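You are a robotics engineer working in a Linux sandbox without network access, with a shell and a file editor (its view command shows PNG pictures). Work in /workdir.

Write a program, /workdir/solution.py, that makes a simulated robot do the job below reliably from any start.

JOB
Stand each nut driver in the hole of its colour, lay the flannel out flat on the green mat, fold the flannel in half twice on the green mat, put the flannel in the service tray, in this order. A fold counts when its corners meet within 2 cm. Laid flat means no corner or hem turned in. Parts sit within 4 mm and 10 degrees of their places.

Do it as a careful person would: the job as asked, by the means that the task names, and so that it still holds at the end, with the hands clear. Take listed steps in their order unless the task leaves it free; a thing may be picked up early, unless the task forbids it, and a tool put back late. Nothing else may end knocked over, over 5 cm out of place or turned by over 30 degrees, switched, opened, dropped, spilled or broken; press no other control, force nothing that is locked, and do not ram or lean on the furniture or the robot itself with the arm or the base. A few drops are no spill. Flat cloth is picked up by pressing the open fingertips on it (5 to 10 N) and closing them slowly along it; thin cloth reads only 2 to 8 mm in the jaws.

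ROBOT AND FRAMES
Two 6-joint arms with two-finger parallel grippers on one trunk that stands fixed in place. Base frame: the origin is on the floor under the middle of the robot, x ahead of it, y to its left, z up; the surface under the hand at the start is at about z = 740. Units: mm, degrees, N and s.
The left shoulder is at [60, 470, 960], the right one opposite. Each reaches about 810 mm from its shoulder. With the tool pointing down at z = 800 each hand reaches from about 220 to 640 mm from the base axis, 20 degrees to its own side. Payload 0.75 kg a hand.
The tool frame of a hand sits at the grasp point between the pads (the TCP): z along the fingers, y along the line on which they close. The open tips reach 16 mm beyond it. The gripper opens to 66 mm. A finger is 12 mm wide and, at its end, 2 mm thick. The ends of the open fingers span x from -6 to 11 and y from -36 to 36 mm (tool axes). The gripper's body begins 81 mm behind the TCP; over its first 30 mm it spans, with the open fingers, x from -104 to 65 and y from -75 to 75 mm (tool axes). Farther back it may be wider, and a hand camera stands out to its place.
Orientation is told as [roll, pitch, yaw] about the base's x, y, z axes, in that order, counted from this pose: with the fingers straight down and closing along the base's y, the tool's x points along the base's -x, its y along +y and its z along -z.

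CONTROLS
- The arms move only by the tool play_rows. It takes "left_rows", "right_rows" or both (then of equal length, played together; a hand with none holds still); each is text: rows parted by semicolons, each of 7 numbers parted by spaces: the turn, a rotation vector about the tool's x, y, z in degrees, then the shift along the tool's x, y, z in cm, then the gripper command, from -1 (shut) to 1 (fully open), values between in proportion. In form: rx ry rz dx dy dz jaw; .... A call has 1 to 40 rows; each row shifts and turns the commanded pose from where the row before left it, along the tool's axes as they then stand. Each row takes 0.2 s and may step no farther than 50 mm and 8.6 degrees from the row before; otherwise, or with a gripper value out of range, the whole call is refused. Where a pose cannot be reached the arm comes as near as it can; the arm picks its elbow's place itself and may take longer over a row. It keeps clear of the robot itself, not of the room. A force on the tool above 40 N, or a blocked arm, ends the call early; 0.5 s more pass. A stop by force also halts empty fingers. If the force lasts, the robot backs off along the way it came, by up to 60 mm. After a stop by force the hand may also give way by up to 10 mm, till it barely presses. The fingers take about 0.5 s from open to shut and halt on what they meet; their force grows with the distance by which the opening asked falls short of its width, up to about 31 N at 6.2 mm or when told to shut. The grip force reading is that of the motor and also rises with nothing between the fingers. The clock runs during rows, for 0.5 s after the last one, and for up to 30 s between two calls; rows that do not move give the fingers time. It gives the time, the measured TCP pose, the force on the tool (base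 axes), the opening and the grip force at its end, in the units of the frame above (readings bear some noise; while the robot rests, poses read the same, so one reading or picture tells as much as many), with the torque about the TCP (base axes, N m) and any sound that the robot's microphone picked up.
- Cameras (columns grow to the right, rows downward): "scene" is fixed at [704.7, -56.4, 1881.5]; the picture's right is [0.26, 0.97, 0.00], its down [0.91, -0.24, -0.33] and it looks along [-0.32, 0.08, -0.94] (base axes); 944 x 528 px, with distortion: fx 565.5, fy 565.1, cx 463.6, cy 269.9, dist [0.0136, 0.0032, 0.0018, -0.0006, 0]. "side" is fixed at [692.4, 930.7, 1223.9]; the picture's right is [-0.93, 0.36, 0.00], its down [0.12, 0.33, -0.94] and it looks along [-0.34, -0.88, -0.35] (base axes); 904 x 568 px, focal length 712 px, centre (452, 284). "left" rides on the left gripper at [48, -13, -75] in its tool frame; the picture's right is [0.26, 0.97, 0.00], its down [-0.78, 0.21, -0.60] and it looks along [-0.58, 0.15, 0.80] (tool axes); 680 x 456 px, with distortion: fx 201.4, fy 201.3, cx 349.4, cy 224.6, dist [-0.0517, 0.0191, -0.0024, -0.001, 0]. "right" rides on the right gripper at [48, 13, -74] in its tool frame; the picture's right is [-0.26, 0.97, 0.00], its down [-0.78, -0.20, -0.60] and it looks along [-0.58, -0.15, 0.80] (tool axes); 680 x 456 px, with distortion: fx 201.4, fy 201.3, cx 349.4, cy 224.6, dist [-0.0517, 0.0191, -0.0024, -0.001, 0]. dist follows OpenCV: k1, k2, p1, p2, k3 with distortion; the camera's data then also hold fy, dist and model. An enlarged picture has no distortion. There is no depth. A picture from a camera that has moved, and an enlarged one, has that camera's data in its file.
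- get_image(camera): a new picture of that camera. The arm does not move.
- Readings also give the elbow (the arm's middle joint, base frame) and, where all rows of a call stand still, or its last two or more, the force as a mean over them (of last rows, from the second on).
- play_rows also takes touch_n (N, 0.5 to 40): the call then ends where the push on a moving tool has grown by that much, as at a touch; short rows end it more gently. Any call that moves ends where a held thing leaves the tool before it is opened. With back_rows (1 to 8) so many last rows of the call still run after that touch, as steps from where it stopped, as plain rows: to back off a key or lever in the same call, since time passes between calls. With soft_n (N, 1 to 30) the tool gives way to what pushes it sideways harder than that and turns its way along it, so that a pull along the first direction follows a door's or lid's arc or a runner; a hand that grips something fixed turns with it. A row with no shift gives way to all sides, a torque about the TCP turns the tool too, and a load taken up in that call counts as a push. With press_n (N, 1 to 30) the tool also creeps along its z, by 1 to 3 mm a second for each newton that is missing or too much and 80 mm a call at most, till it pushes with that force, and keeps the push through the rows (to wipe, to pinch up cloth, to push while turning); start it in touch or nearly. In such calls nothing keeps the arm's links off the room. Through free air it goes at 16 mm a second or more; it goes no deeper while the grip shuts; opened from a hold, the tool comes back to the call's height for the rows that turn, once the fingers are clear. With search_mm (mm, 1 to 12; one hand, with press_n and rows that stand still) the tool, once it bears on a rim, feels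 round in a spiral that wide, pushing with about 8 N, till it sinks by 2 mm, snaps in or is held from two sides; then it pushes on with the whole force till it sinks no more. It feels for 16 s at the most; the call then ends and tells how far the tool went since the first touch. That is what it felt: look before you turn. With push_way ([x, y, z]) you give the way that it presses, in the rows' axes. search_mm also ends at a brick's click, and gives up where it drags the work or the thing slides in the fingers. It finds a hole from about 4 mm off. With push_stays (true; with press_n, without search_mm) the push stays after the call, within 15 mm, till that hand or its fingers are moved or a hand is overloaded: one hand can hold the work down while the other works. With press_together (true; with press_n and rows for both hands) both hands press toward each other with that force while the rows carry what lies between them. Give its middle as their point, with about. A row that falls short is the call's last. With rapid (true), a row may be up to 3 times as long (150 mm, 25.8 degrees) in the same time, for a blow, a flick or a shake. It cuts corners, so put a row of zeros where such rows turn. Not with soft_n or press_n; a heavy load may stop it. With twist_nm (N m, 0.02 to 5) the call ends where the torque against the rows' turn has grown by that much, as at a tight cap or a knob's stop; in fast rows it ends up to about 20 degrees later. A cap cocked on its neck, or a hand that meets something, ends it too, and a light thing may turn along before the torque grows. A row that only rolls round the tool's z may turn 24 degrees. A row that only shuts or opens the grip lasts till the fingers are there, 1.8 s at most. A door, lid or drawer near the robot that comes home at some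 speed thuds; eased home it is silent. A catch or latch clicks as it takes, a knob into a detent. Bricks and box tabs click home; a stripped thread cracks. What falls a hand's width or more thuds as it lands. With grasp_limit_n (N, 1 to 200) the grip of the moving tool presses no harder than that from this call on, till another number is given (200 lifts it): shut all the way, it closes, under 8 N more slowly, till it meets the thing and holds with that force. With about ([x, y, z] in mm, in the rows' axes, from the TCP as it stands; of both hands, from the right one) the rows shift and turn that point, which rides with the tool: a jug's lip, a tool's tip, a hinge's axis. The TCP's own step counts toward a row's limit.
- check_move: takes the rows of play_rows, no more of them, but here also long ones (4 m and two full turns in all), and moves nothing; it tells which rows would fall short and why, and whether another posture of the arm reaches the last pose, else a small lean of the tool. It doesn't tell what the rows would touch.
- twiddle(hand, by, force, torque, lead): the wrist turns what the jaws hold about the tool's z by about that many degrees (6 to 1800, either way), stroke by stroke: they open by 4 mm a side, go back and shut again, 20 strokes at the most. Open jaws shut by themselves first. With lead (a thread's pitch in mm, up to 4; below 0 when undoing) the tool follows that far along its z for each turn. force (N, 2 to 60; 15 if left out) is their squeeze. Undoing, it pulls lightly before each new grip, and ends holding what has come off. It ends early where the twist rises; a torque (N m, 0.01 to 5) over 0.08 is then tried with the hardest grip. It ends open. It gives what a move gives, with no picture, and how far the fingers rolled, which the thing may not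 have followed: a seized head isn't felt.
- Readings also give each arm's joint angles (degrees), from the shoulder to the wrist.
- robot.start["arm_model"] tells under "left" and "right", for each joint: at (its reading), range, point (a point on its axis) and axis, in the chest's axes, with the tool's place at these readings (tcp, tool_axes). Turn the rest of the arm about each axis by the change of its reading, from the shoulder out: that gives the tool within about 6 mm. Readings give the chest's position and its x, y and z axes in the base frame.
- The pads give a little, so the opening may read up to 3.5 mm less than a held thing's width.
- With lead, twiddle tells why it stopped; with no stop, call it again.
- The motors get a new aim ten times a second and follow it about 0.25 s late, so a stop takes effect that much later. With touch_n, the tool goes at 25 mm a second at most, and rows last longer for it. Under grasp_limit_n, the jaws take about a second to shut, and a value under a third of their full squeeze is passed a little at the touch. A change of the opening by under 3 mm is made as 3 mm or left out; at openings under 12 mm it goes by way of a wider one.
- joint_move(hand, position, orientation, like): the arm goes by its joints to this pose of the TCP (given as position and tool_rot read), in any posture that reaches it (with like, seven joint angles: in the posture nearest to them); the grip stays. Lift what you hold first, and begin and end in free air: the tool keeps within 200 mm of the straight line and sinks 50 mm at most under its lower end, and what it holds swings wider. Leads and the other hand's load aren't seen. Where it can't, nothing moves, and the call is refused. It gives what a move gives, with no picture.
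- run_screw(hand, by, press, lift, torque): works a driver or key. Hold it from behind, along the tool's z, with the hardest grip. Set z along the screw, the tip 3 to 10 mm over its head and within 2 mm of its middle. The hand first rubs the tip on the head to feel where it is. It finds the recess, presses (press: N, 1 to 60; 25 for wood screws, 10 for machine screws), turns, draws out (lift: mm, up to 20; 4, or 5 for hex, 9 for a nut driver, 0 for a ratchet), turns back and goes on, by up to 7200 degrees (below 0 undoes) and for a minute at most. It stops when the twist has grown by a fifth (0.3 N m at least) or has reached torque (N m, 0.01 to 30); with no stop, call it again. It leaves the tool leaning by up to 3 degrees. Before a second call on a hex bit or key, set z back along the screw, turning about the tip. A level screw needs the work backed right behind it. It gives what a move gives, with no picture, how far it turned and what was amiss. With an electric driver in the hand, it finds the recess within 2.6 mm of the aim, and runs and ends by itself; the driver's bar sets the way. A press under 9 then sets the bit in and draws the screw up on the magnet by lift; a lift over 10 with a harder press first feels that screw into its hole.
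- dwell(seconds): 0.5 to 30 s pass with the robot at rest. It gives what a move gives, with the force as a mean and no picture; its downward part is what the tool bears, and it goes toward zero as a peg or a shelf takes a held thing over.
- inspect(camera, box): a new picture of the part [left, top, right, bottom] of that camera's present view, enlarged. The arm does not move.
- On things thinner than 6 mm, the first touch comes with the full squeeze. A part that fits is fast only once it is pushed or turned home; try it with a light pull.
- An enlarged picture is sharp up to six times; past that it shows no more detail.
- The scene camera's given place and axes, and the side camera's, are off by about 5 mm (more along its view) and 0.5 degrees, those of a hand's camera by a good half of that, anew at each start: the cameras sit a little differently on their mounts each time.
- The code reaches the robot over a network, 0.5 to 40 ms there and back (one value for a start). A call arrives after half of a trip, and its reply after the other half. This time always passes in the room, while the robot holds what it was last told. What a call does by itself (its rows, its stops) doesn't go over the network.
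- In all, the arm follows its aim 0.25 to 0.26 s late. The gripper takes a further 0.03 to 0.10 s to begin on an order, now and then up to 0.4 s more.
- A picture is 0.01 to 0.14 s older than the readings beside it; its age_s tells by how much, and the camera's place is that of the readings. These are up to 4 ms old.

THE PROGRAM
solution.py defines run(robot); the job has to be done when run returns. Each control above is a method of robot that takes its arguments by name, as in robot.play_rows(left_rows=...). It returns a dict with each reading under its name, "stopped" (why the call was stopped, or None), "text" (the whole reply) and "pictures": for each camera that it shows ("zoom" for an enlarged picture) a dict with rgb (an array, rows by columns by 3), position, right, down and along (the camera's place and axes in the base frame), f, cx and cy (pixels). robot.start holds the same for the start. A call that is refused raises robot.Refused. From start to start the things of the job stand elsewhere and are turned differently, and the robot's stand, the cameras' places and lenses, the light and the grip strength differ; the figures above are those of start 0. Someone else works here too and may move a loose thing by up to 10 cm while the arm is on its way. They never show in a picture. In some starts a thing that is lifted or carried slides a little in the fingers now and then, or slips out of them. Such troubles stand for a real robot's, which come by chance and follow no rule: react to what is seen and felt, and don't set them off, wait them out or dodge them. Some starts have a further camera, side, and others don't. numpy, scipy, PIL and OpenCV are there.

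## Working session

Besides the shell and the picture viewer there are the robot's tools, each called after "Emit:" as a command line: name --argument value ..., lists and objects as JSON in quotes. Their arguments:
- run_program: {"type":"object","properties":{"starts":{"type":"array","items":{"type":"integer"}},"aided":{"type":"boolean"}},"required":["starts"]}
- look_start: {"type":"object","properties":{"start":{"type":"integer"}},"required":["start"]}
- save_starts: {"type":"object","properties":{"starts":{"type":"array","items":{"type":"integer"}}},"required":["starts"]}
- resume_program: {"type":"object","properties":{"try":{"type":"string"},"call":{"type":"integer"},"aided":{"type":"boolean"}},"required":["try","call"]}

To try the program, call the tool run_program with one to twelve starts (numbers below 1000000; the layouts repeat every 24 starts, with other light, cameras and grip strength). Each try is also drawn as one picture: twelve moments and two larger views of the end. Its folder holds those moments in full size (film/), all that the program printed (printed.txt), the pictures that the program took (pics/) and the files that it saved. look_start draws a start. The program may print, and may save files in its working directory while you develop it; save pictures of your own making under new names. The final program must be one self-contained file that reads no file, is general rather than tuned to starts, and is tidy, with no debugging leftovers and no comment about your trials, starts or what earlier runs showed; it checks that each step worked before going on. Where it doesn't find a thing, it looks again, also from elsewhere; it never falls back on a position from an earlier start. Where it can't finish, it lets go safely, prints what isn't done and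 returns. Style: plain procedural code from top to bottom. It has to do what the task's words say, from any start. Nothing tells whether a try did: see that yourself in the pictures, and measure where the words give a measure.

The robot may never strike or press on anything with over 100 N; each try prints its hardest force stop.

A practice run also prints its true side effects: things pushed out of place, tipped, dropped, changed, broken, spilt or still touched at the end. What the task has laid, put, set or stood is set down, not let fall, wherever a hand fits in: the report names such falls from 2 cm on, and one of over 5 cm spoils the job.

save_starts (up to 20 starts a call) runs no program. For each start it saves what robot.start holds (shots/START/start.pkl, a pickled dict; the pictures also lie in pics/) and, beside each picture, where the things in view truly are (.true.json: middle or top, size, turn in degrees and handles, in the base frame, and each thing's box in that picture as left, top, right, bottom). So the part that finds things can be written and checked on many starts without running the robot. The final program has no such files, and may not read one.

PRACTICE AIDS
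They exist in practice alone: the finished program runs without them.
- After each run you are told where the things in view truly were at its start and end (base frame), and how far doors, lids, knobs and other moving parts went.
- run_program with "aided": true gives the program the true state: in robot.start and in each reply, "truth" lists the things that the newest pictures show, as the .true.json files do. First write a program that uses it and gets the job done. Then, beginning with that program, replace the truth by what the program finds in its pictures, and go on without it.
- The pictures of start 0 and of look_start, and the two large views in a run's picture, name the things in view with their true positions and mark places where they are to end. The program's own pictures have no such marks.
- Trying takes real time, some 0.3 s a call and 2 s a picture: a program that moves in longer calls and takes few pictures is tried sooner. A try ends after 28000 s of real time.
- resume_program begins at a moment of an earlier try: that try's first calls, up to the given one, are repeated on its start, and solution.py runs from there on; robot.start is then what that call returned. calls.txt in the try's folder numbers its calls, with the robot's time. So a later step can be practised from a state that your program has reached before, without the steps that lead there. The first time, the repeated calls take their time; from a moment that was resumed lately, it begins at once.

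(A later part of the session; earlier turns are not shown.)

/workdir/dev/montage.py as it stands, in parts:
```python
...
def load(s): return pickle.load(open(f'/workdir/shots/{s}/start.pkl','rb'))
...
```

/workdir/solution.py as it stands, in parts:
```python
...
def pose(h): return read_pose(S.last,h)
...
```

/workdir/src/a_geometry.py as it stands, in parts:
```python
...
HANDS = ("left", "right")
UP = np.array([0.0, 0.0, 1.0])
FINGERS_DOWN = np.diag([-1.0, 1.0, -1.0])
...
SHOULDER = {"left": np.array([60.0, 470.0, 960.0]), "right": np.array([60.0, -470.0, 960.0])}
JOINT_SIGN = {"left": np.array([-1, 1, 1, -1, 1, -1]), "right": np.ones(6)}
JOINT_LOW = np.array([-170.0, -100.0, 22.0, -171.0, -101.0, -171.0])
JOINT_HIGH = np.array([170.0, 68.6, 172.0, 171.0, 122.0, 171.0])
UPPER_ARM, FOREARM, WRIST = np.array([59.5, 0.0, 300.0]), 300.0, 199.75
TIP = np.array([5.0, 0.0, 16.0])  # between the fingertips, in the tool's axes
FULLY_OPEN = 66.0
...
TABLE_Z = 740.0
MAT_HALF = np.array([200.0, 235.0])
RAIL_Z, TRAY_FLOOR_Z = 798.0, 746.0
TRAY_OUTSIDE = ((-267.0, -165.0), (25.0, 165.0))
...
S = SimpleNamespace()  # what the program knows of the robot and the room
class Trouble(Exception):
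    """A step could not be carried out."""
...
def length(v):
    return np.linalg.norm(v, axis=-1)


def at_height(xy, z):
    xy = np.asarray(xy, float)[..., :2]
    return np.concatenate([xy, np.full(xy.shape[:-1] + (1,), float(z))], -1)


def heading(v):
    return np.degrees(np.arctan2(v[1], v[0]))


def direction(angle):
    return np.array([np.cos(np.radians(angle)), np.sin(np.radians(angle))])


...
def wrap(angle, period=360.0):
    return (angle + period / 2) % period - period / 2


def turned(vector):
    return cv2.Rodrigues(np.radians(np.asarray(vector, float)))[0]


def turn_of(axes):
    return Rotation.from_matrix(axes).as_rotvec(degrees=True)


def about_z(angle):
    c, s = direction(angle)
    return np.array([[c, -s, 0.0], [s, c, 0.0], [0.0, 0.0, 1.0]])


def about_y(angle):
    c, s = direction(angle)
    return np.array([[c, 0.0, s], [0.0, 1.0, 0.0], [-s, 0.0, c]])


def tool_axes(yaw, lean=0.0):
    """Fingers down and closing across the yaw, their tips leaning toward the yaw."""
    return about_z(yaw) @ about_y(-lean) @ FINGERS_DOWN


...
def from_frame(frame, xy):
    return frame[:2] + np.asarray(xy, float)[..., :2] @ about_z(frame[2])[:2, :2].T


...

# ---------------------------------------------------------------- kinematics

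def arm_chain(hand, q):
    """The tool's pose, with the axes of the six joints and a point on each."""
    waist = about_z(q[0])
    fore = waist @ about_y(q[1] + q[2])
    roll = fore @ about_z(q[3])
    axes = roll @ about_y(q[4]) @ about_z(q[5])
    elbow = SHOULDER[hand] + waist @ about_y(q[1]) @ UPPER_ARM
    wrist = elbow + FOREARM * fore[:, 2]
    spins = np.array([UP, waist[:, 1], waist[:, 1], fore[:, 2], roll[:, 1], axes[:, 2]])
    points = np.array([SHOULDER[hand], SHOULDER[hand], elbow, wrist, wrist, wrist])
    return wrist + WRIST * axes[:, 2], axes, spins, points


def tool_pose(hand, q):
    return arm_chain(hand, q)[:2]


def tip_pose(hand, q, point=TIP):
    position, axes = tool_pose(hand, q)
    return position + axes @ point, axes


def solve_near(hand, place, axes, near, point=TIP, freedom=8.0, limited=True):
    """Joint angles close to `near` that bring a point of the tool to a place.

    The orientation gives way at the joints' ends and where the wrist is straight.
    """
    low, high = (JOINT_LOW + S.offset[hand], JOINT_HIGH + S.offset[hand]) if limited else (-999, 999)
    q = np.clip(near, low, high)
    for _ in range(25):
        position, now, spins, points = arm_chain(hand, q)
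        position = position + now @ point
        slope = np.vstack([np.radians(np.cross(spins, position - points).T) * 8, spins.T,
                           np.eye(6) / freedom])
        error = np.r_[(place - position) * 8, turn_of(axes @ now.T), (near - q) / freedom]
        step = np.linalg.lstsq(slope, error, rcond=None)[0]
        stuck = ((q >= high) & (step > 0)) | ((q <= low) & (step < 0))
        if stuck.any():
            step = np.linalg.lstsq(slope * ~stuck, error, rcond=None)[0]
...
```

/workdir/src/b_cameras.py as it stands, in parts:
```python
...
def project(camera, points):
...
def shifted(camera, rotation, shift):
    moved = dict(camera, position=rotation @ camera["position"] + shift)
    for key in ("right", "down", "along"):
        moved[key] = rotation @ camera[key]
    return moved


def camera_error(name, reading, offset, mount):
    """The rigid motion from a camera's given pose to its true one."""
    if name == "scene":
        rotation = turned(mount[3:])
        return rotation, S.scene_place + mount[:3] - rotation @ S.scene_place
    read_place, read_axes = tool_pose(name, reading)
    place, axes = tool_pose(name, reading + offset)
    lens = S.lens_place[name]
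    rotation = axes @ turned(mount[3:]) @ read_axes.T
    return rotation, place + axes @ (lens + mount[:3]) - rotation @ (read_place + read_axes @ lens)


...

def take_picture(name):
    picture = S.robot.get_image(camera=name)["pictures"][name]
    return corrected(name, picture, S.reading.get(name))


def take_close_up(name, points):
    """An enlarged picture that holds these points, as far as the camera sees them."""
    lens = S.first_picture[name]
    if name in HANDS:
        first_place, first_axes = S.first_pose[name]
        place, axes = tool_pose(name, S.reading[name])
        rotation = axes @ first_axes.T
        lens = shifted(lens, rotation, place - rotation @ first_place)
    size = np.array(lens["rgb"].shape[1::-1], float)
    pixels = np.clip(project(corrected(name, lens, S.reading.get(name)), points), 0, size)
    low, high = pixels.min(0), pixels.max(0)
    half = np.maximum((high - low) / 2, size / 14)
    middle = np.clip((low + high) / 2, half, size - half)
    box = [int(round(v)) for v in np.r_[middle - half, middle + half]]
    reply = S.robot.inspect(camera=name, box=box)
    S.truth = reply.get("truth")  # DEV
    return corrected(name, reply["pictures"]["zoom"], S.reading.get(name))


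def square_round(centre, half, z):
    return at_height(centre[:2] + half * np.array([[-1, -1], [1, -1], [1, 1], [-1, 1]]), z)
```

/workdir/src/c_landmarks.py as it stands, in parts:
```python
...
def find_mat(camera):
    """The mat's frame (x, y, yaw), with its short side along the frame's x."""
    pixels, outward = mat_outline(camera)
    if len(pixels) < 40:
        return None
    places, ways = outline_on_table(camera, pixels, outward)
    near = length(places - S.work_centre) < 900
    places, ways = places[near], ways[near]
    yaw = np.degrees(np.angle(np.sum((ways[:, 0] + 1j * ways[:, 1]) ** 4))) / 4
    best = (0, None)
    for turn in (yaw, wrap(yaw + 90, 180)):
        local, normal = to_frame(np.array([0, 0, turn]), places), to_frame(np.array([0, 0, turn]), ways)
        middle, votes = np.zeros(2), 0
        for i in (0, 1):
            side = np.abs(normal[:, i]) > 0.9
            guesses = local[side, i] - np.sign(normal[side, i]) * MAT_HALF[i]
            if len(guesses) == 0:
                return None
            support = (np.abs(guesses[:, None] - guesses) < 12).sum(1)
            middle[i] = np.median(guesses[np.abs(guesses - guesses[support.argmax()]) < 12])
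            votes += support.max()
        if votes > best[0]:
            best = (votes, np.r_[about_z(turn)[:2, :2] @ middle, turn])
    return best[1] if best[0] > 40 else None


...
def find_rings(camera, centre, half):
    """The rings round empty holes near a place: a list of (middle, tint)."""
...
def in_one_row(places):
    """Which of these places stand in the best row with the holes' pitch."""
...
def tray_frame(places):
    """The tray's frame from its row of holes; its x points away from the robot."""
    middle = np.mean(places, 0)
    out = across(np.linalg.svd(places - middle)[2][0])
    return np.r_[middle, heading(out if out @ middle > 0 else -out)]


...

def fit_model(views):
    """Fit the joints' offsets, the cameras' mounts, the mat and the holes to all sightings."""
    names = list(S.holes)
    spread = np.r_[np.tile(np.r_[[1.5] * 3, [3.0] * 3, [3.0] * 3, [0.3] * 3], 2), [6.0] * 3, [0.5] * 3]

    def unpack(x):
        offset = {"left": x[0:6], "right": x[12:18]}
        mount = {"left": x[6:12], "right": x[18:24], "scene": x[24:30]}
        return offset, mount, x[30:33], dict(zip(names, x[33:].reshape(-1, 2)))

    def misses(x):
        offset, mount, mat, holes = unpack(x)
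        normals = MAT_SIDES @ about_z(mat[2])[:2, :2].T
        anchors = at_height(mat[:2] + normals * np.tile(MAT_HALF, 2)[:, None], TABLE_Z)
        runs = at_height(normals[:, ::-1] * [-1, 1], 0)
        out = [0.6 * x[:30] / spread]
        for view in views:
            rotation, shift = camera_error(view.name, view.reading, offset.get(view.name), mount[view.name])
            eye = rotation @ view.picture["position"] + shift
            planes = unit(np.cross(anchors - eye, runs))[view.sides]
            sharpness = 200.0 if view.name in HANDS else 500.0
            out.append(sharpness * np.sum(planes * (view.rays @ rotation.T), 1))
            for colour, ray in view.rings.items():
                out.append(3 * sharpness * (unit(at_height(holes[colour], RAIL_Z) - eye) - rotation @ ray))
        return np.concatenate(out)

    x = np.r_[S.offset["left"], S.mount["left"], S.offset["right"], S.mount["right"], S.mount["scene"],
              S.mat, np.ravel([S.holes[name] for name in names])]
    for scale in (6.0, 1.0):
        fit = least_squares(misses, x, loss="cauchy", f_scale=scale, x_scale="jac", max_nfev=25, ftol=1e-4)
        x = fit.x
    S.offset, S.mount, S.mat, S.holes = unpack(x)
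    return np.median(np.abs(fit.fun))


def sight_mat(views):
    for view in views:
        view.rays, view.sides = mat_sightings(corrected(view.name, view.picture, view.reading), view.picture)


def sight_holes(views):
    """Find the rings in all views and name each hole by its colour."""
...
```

```bash
cd /workdir && python3 - <<'E'
s=open('src/a_geometry.py').read()
a=s.index('# ---------------------------------------------------------------- kinematics')
s=s[:a]+'''# ---------------------------------------------------------------- kinematics
# An arm's model holds six offsets of its joints, the shift of its base and the base's tilt.
# Without one, the fitted model is meant; AS_READ gives the pose that the robot reports.

AS_READ = np.zeros(11)
TCP = np.zeros(3)


def arm_chain(hand, q, model=None):
    """The tool's pose, with the axes of the six joints and a point on each."""
    model = S.model[hand] if model is None else model
    q, shoulder = q + model[:6], SHOULDER[hand] + model[6:9]
    waist = turned([model[9], model[10], 0]) @ about_z(q[0])
    fore = waist @ about_y(q[1] + q[2])
    roll = fore @ about_z(q[3])
    axes = roll @ about_y(q[4]) @ about_z(q[5])
    elbow = shoulder + waist @ about_y(q[1]) @ UPPER_ARM
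    wrist = elbow + FOREARM * fore[:, 2]
    spins = np.array([waist[:, 2], waist[:, 1], waist[:, 1], fore[:, 2], roll[:, 1], axes[:, 2]])
    return wrist + WRIST * axes[:, 2], axes, spins, np.array([shoulder, shoulder, elbow, wrist, wrist, wrist])


def tool_pose(hand, q, point=TCP, model=None):
    position, axes = arm_chain(hand, q, model)[:2]
    return position + axes @ point, axes


def solve_near(hand, place, axes, near, point=TIP, freedom=8.0, model=None):
    """Joint angles close to `near` that bring a point of the tool to a place.

    The orientation gives way at the joints' ends and where the wrist is straight.
    """
    low, high = (JOINT_LOW, JOINT_HIGH) if model is None else (JOINT_LOW - 30, JOINT_HIGH + 30)
    q = np.clip(near, low, high)
    for _ in range(25):
        position, now, spins, points = arm_chain(hand, q, model)
        position = position + now @ point
        slope = np.vstack([np.radians(np.cross(spins, position - points).T) * 8, spins.T, np.eye(6) / freedom])
        error = np.r_[(place - position) * 8, turn_of(axes @ now.T), (near - q) / freedom]
        step = np.linalg.lstsq(slope, error, rcond=None)[0]
        stuck = ((q >= high) & (step > 0)) | ((q <= low) & (step < 0))
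        if stuck.any():
            step = np.linalg.lstsq(slope * ~stuck, error, rcond=None)[0]
        size = np.abs(step).max()
        q = np.clip(q + step * min(1.0, 12.0 / (size + 1e-9)), low, high)
        if size < 0.01:
            break
    return q


def postures(hand, place, axes, point=TIP, margin=0.0):
    """All joint angles within the joints' ranges that give exactly this pose."""
    model = S.model[hand]
    level = turned([-model[9], -model[10], 0])
    wrist = level @ (place - axes @ (point + WRIST * UP) - SHOULDER[hand] - model[6:9])
    upper = length(UPPER_ARM)
    cosine = (wrist @ wrist - upper ** 2 - FOREARM ** 2) / (2 * upper * FOREARM)
    if abs(cosine) > 1:
        return []
    bend, crank = np.degrees(np.arccos(cosine)), heading(UPPER_ARM[[2, 0]])
    q1, q3 = heading(wrist), bend + crank
    q2 = heading([wrist[2], length(wrist[:2])]) - heading([upper, 0] + FOREARM * direction(bend)) - crank
    rest = (about_z(q1) @ about_y(q2 + q3)).T @ level @ axes
    q4, q6 = heading(rest[:2, 2]), heading([-rest[2, 0], rest[2, 1]])
    q5 = np.degrees(np.arccos(np.clip(rest[2, 2], -1, 1)))
    found = wrap(np.array([[q1, q2, q3, q4, q5, q6], [q1, q2, q3, q4 + 180, -q5, q6 + 180]]) - model[:6])
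    return [q for q in found if np.all((q > JOINT_LOW + margin) & (q < JOINT_HIGH - margin))]


def bearing(hand, place):
    return heading(np.asarray(place)[:2] - SHOULDER[hand][:2])


def distance_from(hand, place):
    return length(np.asarray(place)[..., :2] - SHOULDER[hand][:2])


'''
open('src/a_geometry.py','w').write(s)
s=open('src/b_cameras.py').read()
a=s.index('def camera_error'); b=s.index('def take_picture')
s=s[:a]+'''def camera_error(name, reading, model, mount):
    """The rigid motion from a camera's given pose to its true one."""
    if name not in HANDS:
        rotation, given = turned(mount[3:]), S.lens[name]["position"]
        return rotation, given + mount[:3] - rotation @ given
    given, given_axes = tool_pose(name, reading, S.lens[name]["position"], AS_READ)
    place, axes = tool_pose(name, reading, S.lens[name]["position"] + mount[:3], model)
    rotation = axes @ turned(mount[3:]) @ given_axes.T
    return rotation, place - rotation @ given


def corrected(name, picture, reading):
    return shifted(picture, *camera_error(name, reading, S.model.get(name), S.mount[name]))


def camera_at(name, q=None):
    """A camera as it truly stands, with its arm at these joint angles."""
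    if name not in HANDS:
        return corrected(name, S.lens[name], None)
    place, axes = tool_pose(name, q, TCP, AS_READ)
    return corrected(name, shifted(S.lens[name], axes, place), q)


'''+s[b:]
a=s.index('    lens = S.first_picture[name]'); b=s.index('    low, high = pixels.min')
s=s[:a]+'''    camera = camera_at(name, S.reading.get(name))
    size = np.array(camera["rgb"].shape[1::-1], float)
    pixels = np.clip(project(camera, points), 0, size)
'''+s[b:]
open('src/b_cameras.py','w').write(s)
s=open('src/c_landmarks.py').read()
a=s.index('def fit_model'); b=s.index('    def misses')
s=s[:a]+'''def fit_model(views):
    """Fit the arms' models, the cameras' mounts, the mat and the holes to all sightings."""
    names = list(S.holes)
    arm = np.r_[1.2, 0.6, 0.6, 3.0, 2.0, 3.0, [4.0] * 3, [0.4] * 2, [3.0] * 3, [0.3] * 3]
    spread = np.r_[arm, arm, [6.0] * 3, [0.5] * 3]

    def unpack(x):
        model = {"left": x[0:11], "right": x[17:28]}
        mount = {"left": x[11:17], "right": x[28:34], "scene": x[34:40]}
        return model, mount, x[40:43], dict(zip(names, x[43:].reshape(-1, 2)))

'''+s[b:]
s=s.replace("offset, mount, mat, holes = unpack","model, mount, mat, holes = unpack").replace("x[:30] / spread","x[:40] / spread").replace("offset.get(view.name)","model.get(view.name)")
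s=s.replace('S.offset["left"], S.mount["left"], S.offset["right"]','S.model["left"], S.mount["left"], S.model["right"]').replace("S.offset, S.mount, S.mat","S.model, S.mount, S.mat")
s=s.replace("near = length(places - S.work_centre) < 900","near = (length(places) < 1300) & (places[:, 0] > 0)")
open('src/c_landmarks.py','w').write(s)
E
cat > src/d_motion.py <<'E'
# ---------------------------------------------------------------- moving the arms
# The joints stick: each comes to rest short of its command. So the command leads the wanted
# angle in the direction of travel, by a lag that is learned on the way.

USUAL_LAG = np.array([[-0.25, -1.0, -0.7, -0.5, -0.35, -0.6], [0.25, 0.3, 0.7, 0.5, 0.35, 0.6]])
GRIPPER_CORNERS = np.array([[5, -36, 16], [5, 36, 16], [65, -45, -81], [65, 45, -81], [0, -75, -81],
                            [0, 75, -81], [-104, -25, -81], [-104, 25, -81]], float)
TRAVEL_Z = 915.0


def read_pose(reply, hand):
    axes = Rotation.from_euler("xyz", reply[hand + "_tool_rot"], degrees=True).as_matrix() @ FINGERS_DOWN
    return np.array(reply[hand + "_position"], float), axes


def note(reply):
    S.last = reply
    for hand in HANDS:
        rounded = np.delete(reply[hand + "_joint angles"], 2) * JOINT_SIGN[hand]
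        S.reading[hand] = solve_near(hand, *read_pose(reply, hand), rounded, TCP, 3.0, AS_READ)


def begin(robot):
    S.robot = robot
    S.model = {hand: np.zeros(11) for hand in HANDS}
    S.mount = {name: np.zeros(6) for name in HANDS + ("scene",)}
    S.reading, S.holes, S.tray = {}, {}, None
    note(robot.start)
    S.goal = dict(S.reading)
    S.command = {hand: read_pose(robot.start, hand) for hand in HANDS}
    S.lead = {hand: np.zeros(6) for hand in HANDS}
    S.lag = {hand: USUAL_LAG.copy() for hand in HANDS}
    S.opening = {hand: FULLY_OPEN for hand in HANDS}
    S.adrift = {hand: True for hand in HANDS}
    S.lens = {"scene": robot.start["pictures"]["scene"]}
    for hand in HANDS:
        place, axes = S.command[hand]
        S.lens[hand] = shifted(robot.start["pictures"][hand], axes.T, -axes.T @ place)


def width(hand):
    return S.last[hand + "_width"]


def now_at(hand, point=TIP):
    return tool_pose(hand, S.reading[hand], point)


def aimed_at(hand, point=TIP):
    return tool_pose(hand, S.goal[hand], point)


def play(commands, openings, **options):
    """Play commanded joint angles as rows; returns why the robot stopped early, or None."""
    rows = {hand: [] for hand in commands}
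    poses = {hand: [S.command[hand]] for hand in commands}
    for i in range(len(next(iter(commands.values())))):
        aims = {hand: tool_pose(hand, commands[hand][i], TCP, AS_READ) for hand in commands}
        moves = {hand: (aims[hand][0] - poses[hand][-1][0], turn_of(poses[hand][-1][1].T @ aims[hand][1]))
                 for hand in commands}
        parts = max(int(max(length(shift) / 49.5, length(turn) / 8.5)) + 1 for shift, turn in moves.values())
        for hand, (shift, turn) in moves.items():
            for _ in range(parts):
                place, axes = poses[hand][-1]
                jaw = 2 * openings[hand][i] / FULLY_OPEN - 1
                rows[hand].append(" ".join("%.4f" % v for v in (*turn / parts, *axes.T @ shift / parts / 10, jaw)))
                poses[hand].append((place + shift / parts, axes @ turned(turn / parts)))
    for first in range(0, len(rows[hand]), 40):
        texts = {hand + "_rows": "; ".join(rows[hand][first:first + 40]) for hand in commands}
        note(S.robot.play_rows(**texts, **options))
        stopped = S.last["stopped"] or ("fell short" if "short" in S.last["text"] else None)
        for hand in commands:
            S.command[hand] = poses[hand][min(first + 40, len(rows[hand]))]
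            S.opening[hand] = openings[hand][-1]
        if stopped or "press_n" in options:
            for hand in commands:
                axes = S.command[hand][1]
                S.goal[hand] = S.reading[hand]
                place, read_axes = tool_pose(hand, S.goal[hand] + S.lead[hand], TCP, AS_READ)
                S.command[hand] = (place, axes if length(turn_of(axes.T @ read_axes)) < 3 else read_axes)
                S.adrift[hand] = True
        report(commands, len(rows[hand]), options, stopped)  # DEV
        if stopped:
            return stopped
    return None


def follow(paths, opening=None, **options):
    """Move through joint angles, one row each, the hands together."""
    count = max(len(path) for path in paths.values())
    commands, openings = {}, {}
    for hand, path in paths.items():
        commands[hand] = []
        for q in list(path) + [path[-1]] * (count - len(path)):
            if np.abs(q - S.goal[hand]).max() > 1e-6:
                S.lead[hand] = np.clip(S.lead[hand] + 8 * (q - S.goal[hand]), *S.lag[hand])
            S.goal[hand] = q
            commands[hand].append(q + S.lead[hand])
        openings[hand] = np.broadcast_to(S.opening[hand] if opening is None else opening, count)
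    return play(commands, openings, **options)


def anchor(hand):
    """In free air, set the command afresh after a stop has left it unknown."""
    if not S.adrift[hand]:
        return
    q = S.reading[hand] + S.lead[hand]
    place, axes = tool_pose(hand, q, TCP, AS_READ)
    angles = Rotation.from_matrix(axes @ FINGERS_DOWN).as_euler("xyz", degrees=True)
    try:
        note(S.robot.joint_move(hand=hand, position=place.tolist(), orientation=angles.tolist(),
                                like=np.insert(q * JOINT_SIGN[hand], 2, 0.0).tolist()))
    except S.robot.Refused as refusal:
        log("anchor refused", refusal)  # DEV
        return
    S.goal[hand], S.command[hand], S.adrift[hand] = q - S.lead[hand], (place, axes), False
    report([hand], 0, {"anchor": 1}, S.last["stopped"])  # DEV


def settle(hands, tolerance=1.5, point=TIP):
    """In free air, nudge each joint until the tool has come to where it is wanted."""
    for _ in range(5):
        commands = {}
        for hand in hands:
            miss, lead, lag = S.goal[hand] - S.reading[hand], S.lead[hand], S.lag[hand]
            if np.abs(miss).max() > 4:
                S.goal[hand] = solve_near(hand, *aimed_at(hand, point), S.reading[hand], point)
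                miss = S.goal[hand] - S.reading[hand]
            lag[0] = np.where(lead <= lag[0] + 1e-6, lead + miss, lag[0])
            lag[1] = np.where(lead >= lag[1] - 1e-6, lead + miss, lag[1])
            lag[:] = np.sort(np.clip(lag, USUAL_LAG - 1.5, USUAL_LAG + 1.5), 0)
            if length(now_at(hand, point)[0] - aimed_at(hand, point)[0]) > tolerance:
                S.lead[hand] = np.where(miss > 0.06, lag[1], np.where(miss < -0.06, lag[0], lead))
                commands[hand] = [S.goal[hand] + S.lead[hand]]
        if not commands or play(commands, {hand: [S.opening[hand]] for hand in commands}):
            return


def line(hand, start, place, axes=None, point=TIP, step=36.0, count=None):
    """Joint angles along a straight line from those at `start`."""
    from_place, from_axes = tool_pose(hand, start, point)
    turn = np.zeros(3) if axes is None else turn_of(from_axes.T @ axes)
    count = count or int(max(length(place - from_place) / step, length(turn) / 6.5)) + 1
    path = [start]
    for share in np.arange(1, count + 1) / count:
        aim = from_place + share * (place - from_place)
        path.append(solve_near(hand, aim, from_axes @ turned(share * turn), path[-1], point))
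    return path[1:]


def move(hand, place, axes=None, point=TIP, step=36.0, opening=None, **options):
    return follow({hand: line(hand, S.goal[hand], place, axes, point, step)}, opening, **options)


def lowest_point(hand, q, load=()):
    place, axes = tool_pose(hand, q)
    return place[2] + (np.vstack([GRIPPER_CORNERS, *load]) @ axes[2]).min()


def swing(hand, start, end, floor, load=(), step=40.0):
    """Joint angles from one posture to another, raised where the gripper would dip under `floor`."""
    fine = [start + share * (end - start) for share in np.linspace(0, 1, 13)]
    poses = [tool_pose(hand, q) for q in fine]
    count = int(12 * max(max(length(b[0] - a[0]) / step, length(turn_of(a[1].T @ b[1])) / 7.0)
                         for a, b in zip(poses, poses[1:]))) + 1
    count = max(count, int(np.abs(end - start).max() / 9) + 1)
    path = []
    for share in np.arange(1, count + 1) / count:
        q = start + share * (end - start)
        for _ in range(4):
            lack = min(floor, lowest_point(hand, end, load) + 900 * (1 - share),
                       lowest_point(hand, start, load) + 900 * share) - lowest_point(hand, q, load)
            if lack > 1:
                q = q - np.degrees(lack / distance_from(hand, tool_pose(hand, q)[0])) * np.eye(6)[1]
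        path.append(q)
    return path


def rise(hand, start, z):
    """Joint angles that take the fingertips straight up to a height, if they are lower."""
    tip = tool_pose(hand, start, TIP)[0]
    return line(hand, start, at_height(tip, z)) if tip[2] < z - 2 else [start]


def travel(hand, end, opening=None, floor=TRAVEL_Z):
    """Take an empty hand up, across and down to a posture."""
    up = rise(hand, S.goal[hand], floor)
    if S.adrift[hand]:
        follow({hand: up})
        anchor(hand)
        up = [S.goal[hand]]
    down = rise(hand, end, floor)[::-1]
    stopped = follow({hand: up + swing(hand, up[-1], down[0], floor - 25) + down[1:] + [end]}, opening)
    if stopped:
        raise Trouble("the %s arm was stopped on its way: %s" % (hand, stopped))


def nearest_posture(hand, options):
    return min(options, key=lambda q: np.abs(q - S.goal[hand]).sum())


def set_opening(hands, opening, rows=2, **options):
    return follow({hand: [S.goal[hand]] * rows for hand in hands}, opening, **options)


def parking(hand, region):
    """A posture near the shoulder in which the hand hides nothing of a region from above."""
    outline = cv2.convexHull(project(camera_at("scene"), region).astype(np.float32))
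    for inward in (0, 25, 50, 75):
        yaw = -inward if hand == "left" else inward
        place = at_height(SHOULDER[hand][:2] + 190 * direction(yaw), 990)
        q = nearest_posture(hand, postures(hand, place, tool_axes(yaw)))
        position, axes = tool_pose(hand, q)
        pixels = project(camera_at("scene"), position + GRIPPER_CORNERS @ axes.T)
        if all(cv2.pointPolygonTest(outline, tuple(pixel), True) < -4 for pixel in pixels):
            break
    return q


def park(hands, region):
    for hand in hands:
        q = parking(hand, region)
        if np.abs(q - S.goal[hand]).max() > 3:
            travel(hand, q)


def mat_corners(margin=0.0):
    return at_height(from_frame(S.mat, (MAT_HALF + margin) * np.array([[-1, -1], [1, -1], [1, 1], [-1, 1]])), TABLE_Z)


def tray_corners(margin=0.0):
    (x0, y0), (x1, y1) = np.add(TRAY_OUTSIDE, [[-margin], [margin]])
    return at_height(from_frame(S.tray, [[x0, y0], [x1, y0], [x1, y1], [x0, y1]]), TRAY_FLOOR_Z)


E
cat > src/e_survey.py <<'E'
# ---------------------------------------------------------------- getting to know the workplace

# Where a hand looks from: distance, turn of the arm, height, turn of the tool, lean.
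MAT_VIEWS = ((330, -14, 900, 45, 0), (500, -8, 960, -50, 20), (420, 4, 890, -65, 0),
             (560, 6, 900, 55, 15), (300, 14, 980, -20, 0), (450, 14, 930, 75, 0))
RAIL_VIEWS = ((-110, -70, 930, 25, 5), (-70, 0, 900, -10, 15), (-110, 70, 930, -35, 5))


def add_view(views, name):
    picture = S.robot.get_image(camera=name)["pictures"][name]
    views.append(SimpleNamespace(name=name, picture=picture, reading=S.reading.get(name), rings={}))


def look_from(views, hand, place, yaw, lean):
    """Take a calibration picture from this place or, if it is too far, from nearer by."""
    home = SHOULDER[hand][:2]
    for share in (1.0, 0.92, 0.84, 0.76):
        xy = np.clip(home + share * (place[:2] - home), [250, -620], [900, 480])
        options = postures(hand, at_height(xy, place[2]), tool_axes(yaw, lean), margin=3)
        if options:
            travel(hand, max(options, key=lambda q: q[4]), floor=880)
            settle([hand], 8.0)
            add_view(views, hand)
            return


def survey():
    """Find the mat and the holes, and calibrate arms and cameras on them."""
    everywhere = square_round(np.array([480.0, 0.0]), 300, TABLE_Z)
    views = []
    for hand in HANDS:
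        anchor(hand)
    park(HANDS, everywhere)
    for _ in range(3):
        camera = take_picture("scene")
        S.mat = find_mat(camera)
        rings = np.array([middle for middle, _ in find_rings(camera, [550, 0], (400, 750))])
        if S.mat is not None and in_one_row(rings).sum() >= 3:
            break
        park(HANDS, everywhere + [-100, 0, 0])
    else:
        raise Trouble("the mat or the tray is not to be seen")
    S.tray = tray_frame(rings[in_one_row(rings)])
    park(HANDS, mat_corners())
    add_view(views, "scene")
    for attempt in range(3):
        for hand in HANDS:
            middle = np.clip(bearing(hand, S.mat), -52, 52)
            for reach, turn, z, yaw, lean in MAT_VIEWS:
                place = SHOULDER[hand][:2] + (reach - 25 * attempt) * direction(middle + turn)
                look_from(views, hand, at_height(place, z + 25 * attempt), middle + turn + yaw, lean)
            for x, y, z, yaw, lean in RAIL_VIEWS if distance_from(hand, S.tray) < 850 else ():
                place = from_frame(S.tray, [x - 25 * attempt, y])
                look_from(views, hand, at_height(place, z), S.tray[2] + yaw, lean)
            park([hand], everywhere)
        sight_mat(views)
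        fit_model(views)
        sight_mat(views)
        sight_holes(views)
        miss = fit_model(views)
        log("survey", "miss %.2f" % miss, S.mat, S.holes, S.model, S.mount, S.lag)  # DEV
        if S.holes and miss < 0.6:
            S.tray = tray_frame(np.array(list(S.holes.values())))
            return
    raise Trouble("the holes were not found, or the cameras could not be calibrated")


E
cat > src/y_dev.py <<'E'
#DEVFILE
np.set_printoptions(precision=1, suppress=True, linewidth=250)
T0 = time.time()
def log(*a):
    with open("log.txt", "a") as f: print(*a, file=f)
def report(hands, n, options, stopped):
    r = S.last
    log("[%4.0f %6.1f] n%d" % (time.time() - T0, r["t"], n), {k: v for k, v in options.items() if k != "push_way"} or "",
        *["| %s %s e%s q%s F%s w%.1f g%.0f" % (h[0], now_at(h)[0], now_at(h)[0] - aimed_at(h)[0], S.reading[h].round().astype(int), np.round(r[h + "_ft_force"]).astype(int), width(h), r[h + "_grasp_force"]) for h in hands], stopped or "")
    if stopped or "search_mm" in options: log("      TEXT", " ".join(l for l in r["text"].split("\n") if not l.startswith(("left_", "right_", "chest", "t:")))[:500])
def save_state(name):
    pickle.dump({k: v for k, v in vars(S).items() if k not in ("robot",)}, open(name + ".pkl", "wb"))
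    log("STATE", name, "t", S.last["t"])
def load_state(robot, path):
    vars(S).update(pickle.load(open(path, "rb"))); S.robot = robot
def keep(name, obj): pickle.dump(obj, open(name + ".pkl", "wb"))
def show(name, rgb): cv2.imwrite(name + ".jpg", np.clip(rgb, 0, 255).astype(np.uint8)[..., ::-1])


E
cat > dev/build.py <<'E'
import glob,sys,re
# build.py [main.py] -> dev build ; build.py final -> final build
final=len(sys.argv)>1 and sys.argv[1]=='final'
main='/workdir/src/z_run.py' if final or len(sys.argv)<2 else sys.argv[1]
out=''
for f in sorted(glob.glob('/workdir/src/[a-y]_*.py'))+[main]:
    t=open(f).read()
    if final:
        if t.startswith('#DEVFILE'): continue
        t=''.join(l for l in t.splitlines(True) if not l.rstrip().endswith('# DEV'))
    out+=t
out=out.rstrip()+'\n'
compile(out,'solution.py','exec'); open('/workdir/solution.py','w').write(out); print(len(out.splitlines()),'lines')
E
cat > dev/m1.py <<'E'
def run(robot):
    begin(robot)
    log(S.last["text"][:1500])
    survey()
    log(S.last["text"][:1500])
    save_state("surveyed")
    rng=np.random.default_rng(0)
    for i in range(5):
        p=at_height(from_frame(S.tray,[-170+rng.uniform(-20,20),rng.uniform(0,115)]),850)
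        o=postures("left",p,tool_axes(0,28))
        if not o: continue
        travel("left",min(o,key=lambda q:abs(q[3])+abs(q[5]))); settle(["left"],.7)
        move("left",p-[0,0,40],step=15); settle(["left"],.7)
        move("left",p-[2,1,40],step=15); settle(["left"],.7)
E
python3 dev/build.py dev/m1.py
```

```text
868 lines
```

Emit:
run_program --starts '[0,10,14]' --aided true

```text
start 0: the program ran to its end; ended at 127 s after 110 calls; force stops 0; side effects: none; picture: runs/008_start0/film.png
truly, at the start (base frame, mm): service tray middle [413.0, 282.0, 769.0], turned -90.0 degrees; red nut driver middle [393.0, 213.0, 756.0], turned -90.0 degrees; orange nut driver middle [393.0, 397.0, 756.0], turned -90.0 degrees; yellow nut driver middle [393.0, 167.0, 756.0], turned -90.0 degrees; green nut driver middle [393.0, 305.0, 756.0], turned -90.0 degrees; blue nut driver middle [394.0, 351.0, 756.0], turned -90.0 degrees; black nut driver middle [393.0, 259.0, 756.0], turned -90.0 degrees; flannel middle [411.0, -124.0, 763.0], its own corners [[483.0, -144.0, 743.0], [396.0, -236.0, 744.0], [305.0, -163.0, 741.0], [476.0, -35.0, 741.0]], 19% lying open; green mat top [440.0, -128.0, 740.0], turned -90.0 degrees; service tray top [392.0, 282.0, 746.0], turned -90.0 degrees
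truly, at the end (base frame, mm): service tray middle [413.0, 282.0, 769.0], turned -90.0 degrees; red nut driver middle [393.0, 213.0, 756.0], turned -90.0 degrees; orange nut driver middle [393.0, 397.0, 756.0], turned -90.0 degrees; yellow nut driver middle [393.0, 167.0, 756.0], turned -90.0 degrees; green nut driver middle [393.0, 305.0, 756.0], turned -90.0 degrees; blue nut driver middle [394.0, 351.0, 756.0], turned -90.0 degrees; black nut driver middle [393.0, 259.0, 756.0], turned -90.0 degrees; flannel middle [411.0, -124.0, 763.0], its own corners [[483.0, -144.0, 743.0], [396.0, -236.0, 744.0], [305.0, -163.0, 741.0], [476.0, -35.0, 741.0]], 19% lying open; green mat top [440.0, -128.0, 740.0], turned -90.0 degrees; service tray top [392.0, 282.0, 746.0], turned -90.0 degrees; folded blue work t-shirt middle [463.0, 621.0, 769.0], turned -89.0 degrees; folded blue work t-shirt middle [480.0, 626.0, 749.0], turned -91.0 degrees

start 10: the program ran to its end; ended at 140 s after 121 calls; force stops 0; side effects: none; picture: runs/008_start10/film.png
truly, at the start (base frame, mm): service tray middle [463.0, 32.0, 769.0], turned -90.0 degrees; red nut driver middle [444.0, -37.0, 756.0], turned -90.0 degrees; orange nut driver middle [443.0, 147.0, 756.0], turned -90.0 degrees; yellow nut driver middle [443.0, -83.0, 756.0], turned -90.0 degrees; green nut driver middle [443.0, 55.0, 756.0], turned -90.0 degrees; blue nut driver middle [444.0, 101.0, 756.0], turned -90.0 degrees; black nut driver middle [443.0, 9.0, 756.0], turned -90.0 degrees; flannel middle [393.0, -332.0, 762.0], its own corners [[470.0, -333.0, 747.0], [412.0, -445.0, 743.0], [319.0, -423.0, 741.0], [443.0, -247.0, 754.0]], 19% lying open; green mat top [490.0,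 -378.0, 740.0], turned -90.0 degrees; service tray top [442.0, 32.0, 746.0], turned -90.0 degrees; folded blue work t-shirt middle [514.0, 371.0, 769.0], turned -89.0 degrees; folded blue work t-shirt middle [531.0, 376.0, 749.0], turned -91.0 degrees
truly, at the end (base frame, mm): service tray middle [463.0, 32.0, 769.0], turned -90.0 degrees; red nut driver middle [444.0, -37.0, 756.0], turned -90.0 degrees; orange nut driver middle [443.0, 147.0, 756.0], turned -90.0 degrees; yellow nut driver middle [443.0, -83.0, 756.0], turned -90.0 degrees; green nut driver middle [443.0, 55.0, 756.0], turned -90.0 degrees; blue nut driver middle [444.0, 101.0, 756.0], turned -90.0 degrees; black nut driver middle [443.0, 9.0, 756.0], turned -90.0 degrees; flannel middle [393.0, -332.0, 762.0], its own corners [[470.0, -333.0, 747.0], [412.0, -445.0, 743.0], [319.0, -423.0, 741.0], [443.0, -247.0, 754.0]], 19% lying open; green mat top [490.0, -378.0, 740.0], turned -90.0 degrees; service tray top [442.0, 32.0, 746.0], turned -90.0 degrees; folded blue work t-shirt middle [514.0, 371.0, 769.0], turned -89.0 degrees; folded blue work t-shirt middle [531.0, 376.0, 749.0], turned -91.0 degrees

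start 14: the program ran to its end; ended at 138 s after 125 calls; force stops 0; side effects: none; picture: runs/008_start14/film.png
truly, at the start (base frame, mm): service tray middle [363.0, 432.0, 769.0], turned -90.0 degrees; red nut driver middle [344.0, 363.0, 756.0], turned -90.0 degrees; orange nut driver middle [343.0, 547.0, 756.0], turned -90.0 degrees; yellow nut driver middle [343.0, 317.0, 756.0], turned -90.0 degrees; green nut driver middle [343.0, 455.0, 756.0], turned -90.0 degrees; blue nut driver middle [344.0, 501.0, 756.0], turned -90.0 degrees; black nut driver middle [343.0, 409.0, 756.0], turned -90.0 degrees; flannel middle [311.0, 74.0, 761.0], its own corners [[391.0, 57.0, 741.0], [316.0, -38.0, 742.0], [217.0, -1.0, 741.0], [365.0, 175.0, 741.0]], 20% lying open; green mat top [390.0, 22.0, 740.0], turned -90.0 degrees; service tray top [342.0, 432.0, 746.0], turned -90.0 degrees
truly, at the end (base frame, mm): service tray middle [363.0, 432.0, 769.0], turned -90.0 degrees; red nut driver middle [344.0, 363.0, 756.0], turned -90.0 degrees; orange nut driver middle [343.0, 547.0, 756.0], turned -90.0 degrees; yellow nut driver middle [343.0, 317.0, 756.0], turned -90.0 degrees; green nut driver middle [343.0, 455.0, 756.0], turned -90.0 degrees; blue nut driver middle [344.0, 501.0, 756.0], turned -90.0 degrees; black nut driver middle [343.0, 409.0, 756.0], turned -90.0 degrees; flannel middle [311.0, 74.0, 761.0], its own corners [[391.0, 57.0, 741.0], [316.0, -38.0, 742.0], [217.0, -1.0, 741.0], [365.0, 175.0, 741.0]], 20% lying open; green mat top [390.0, 22.0, 740.0], turned -90.0 degrees; service tray top [342.0, 432.0, 746.0], turned -90.0 degrees; folded blue work t-shirt middle [414.0, 771.0, 769.0], turned -89.0 degrees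; folded blue work t-shirt middle [431.0, 776.0, 749.0], turned -91.0 degrees
```

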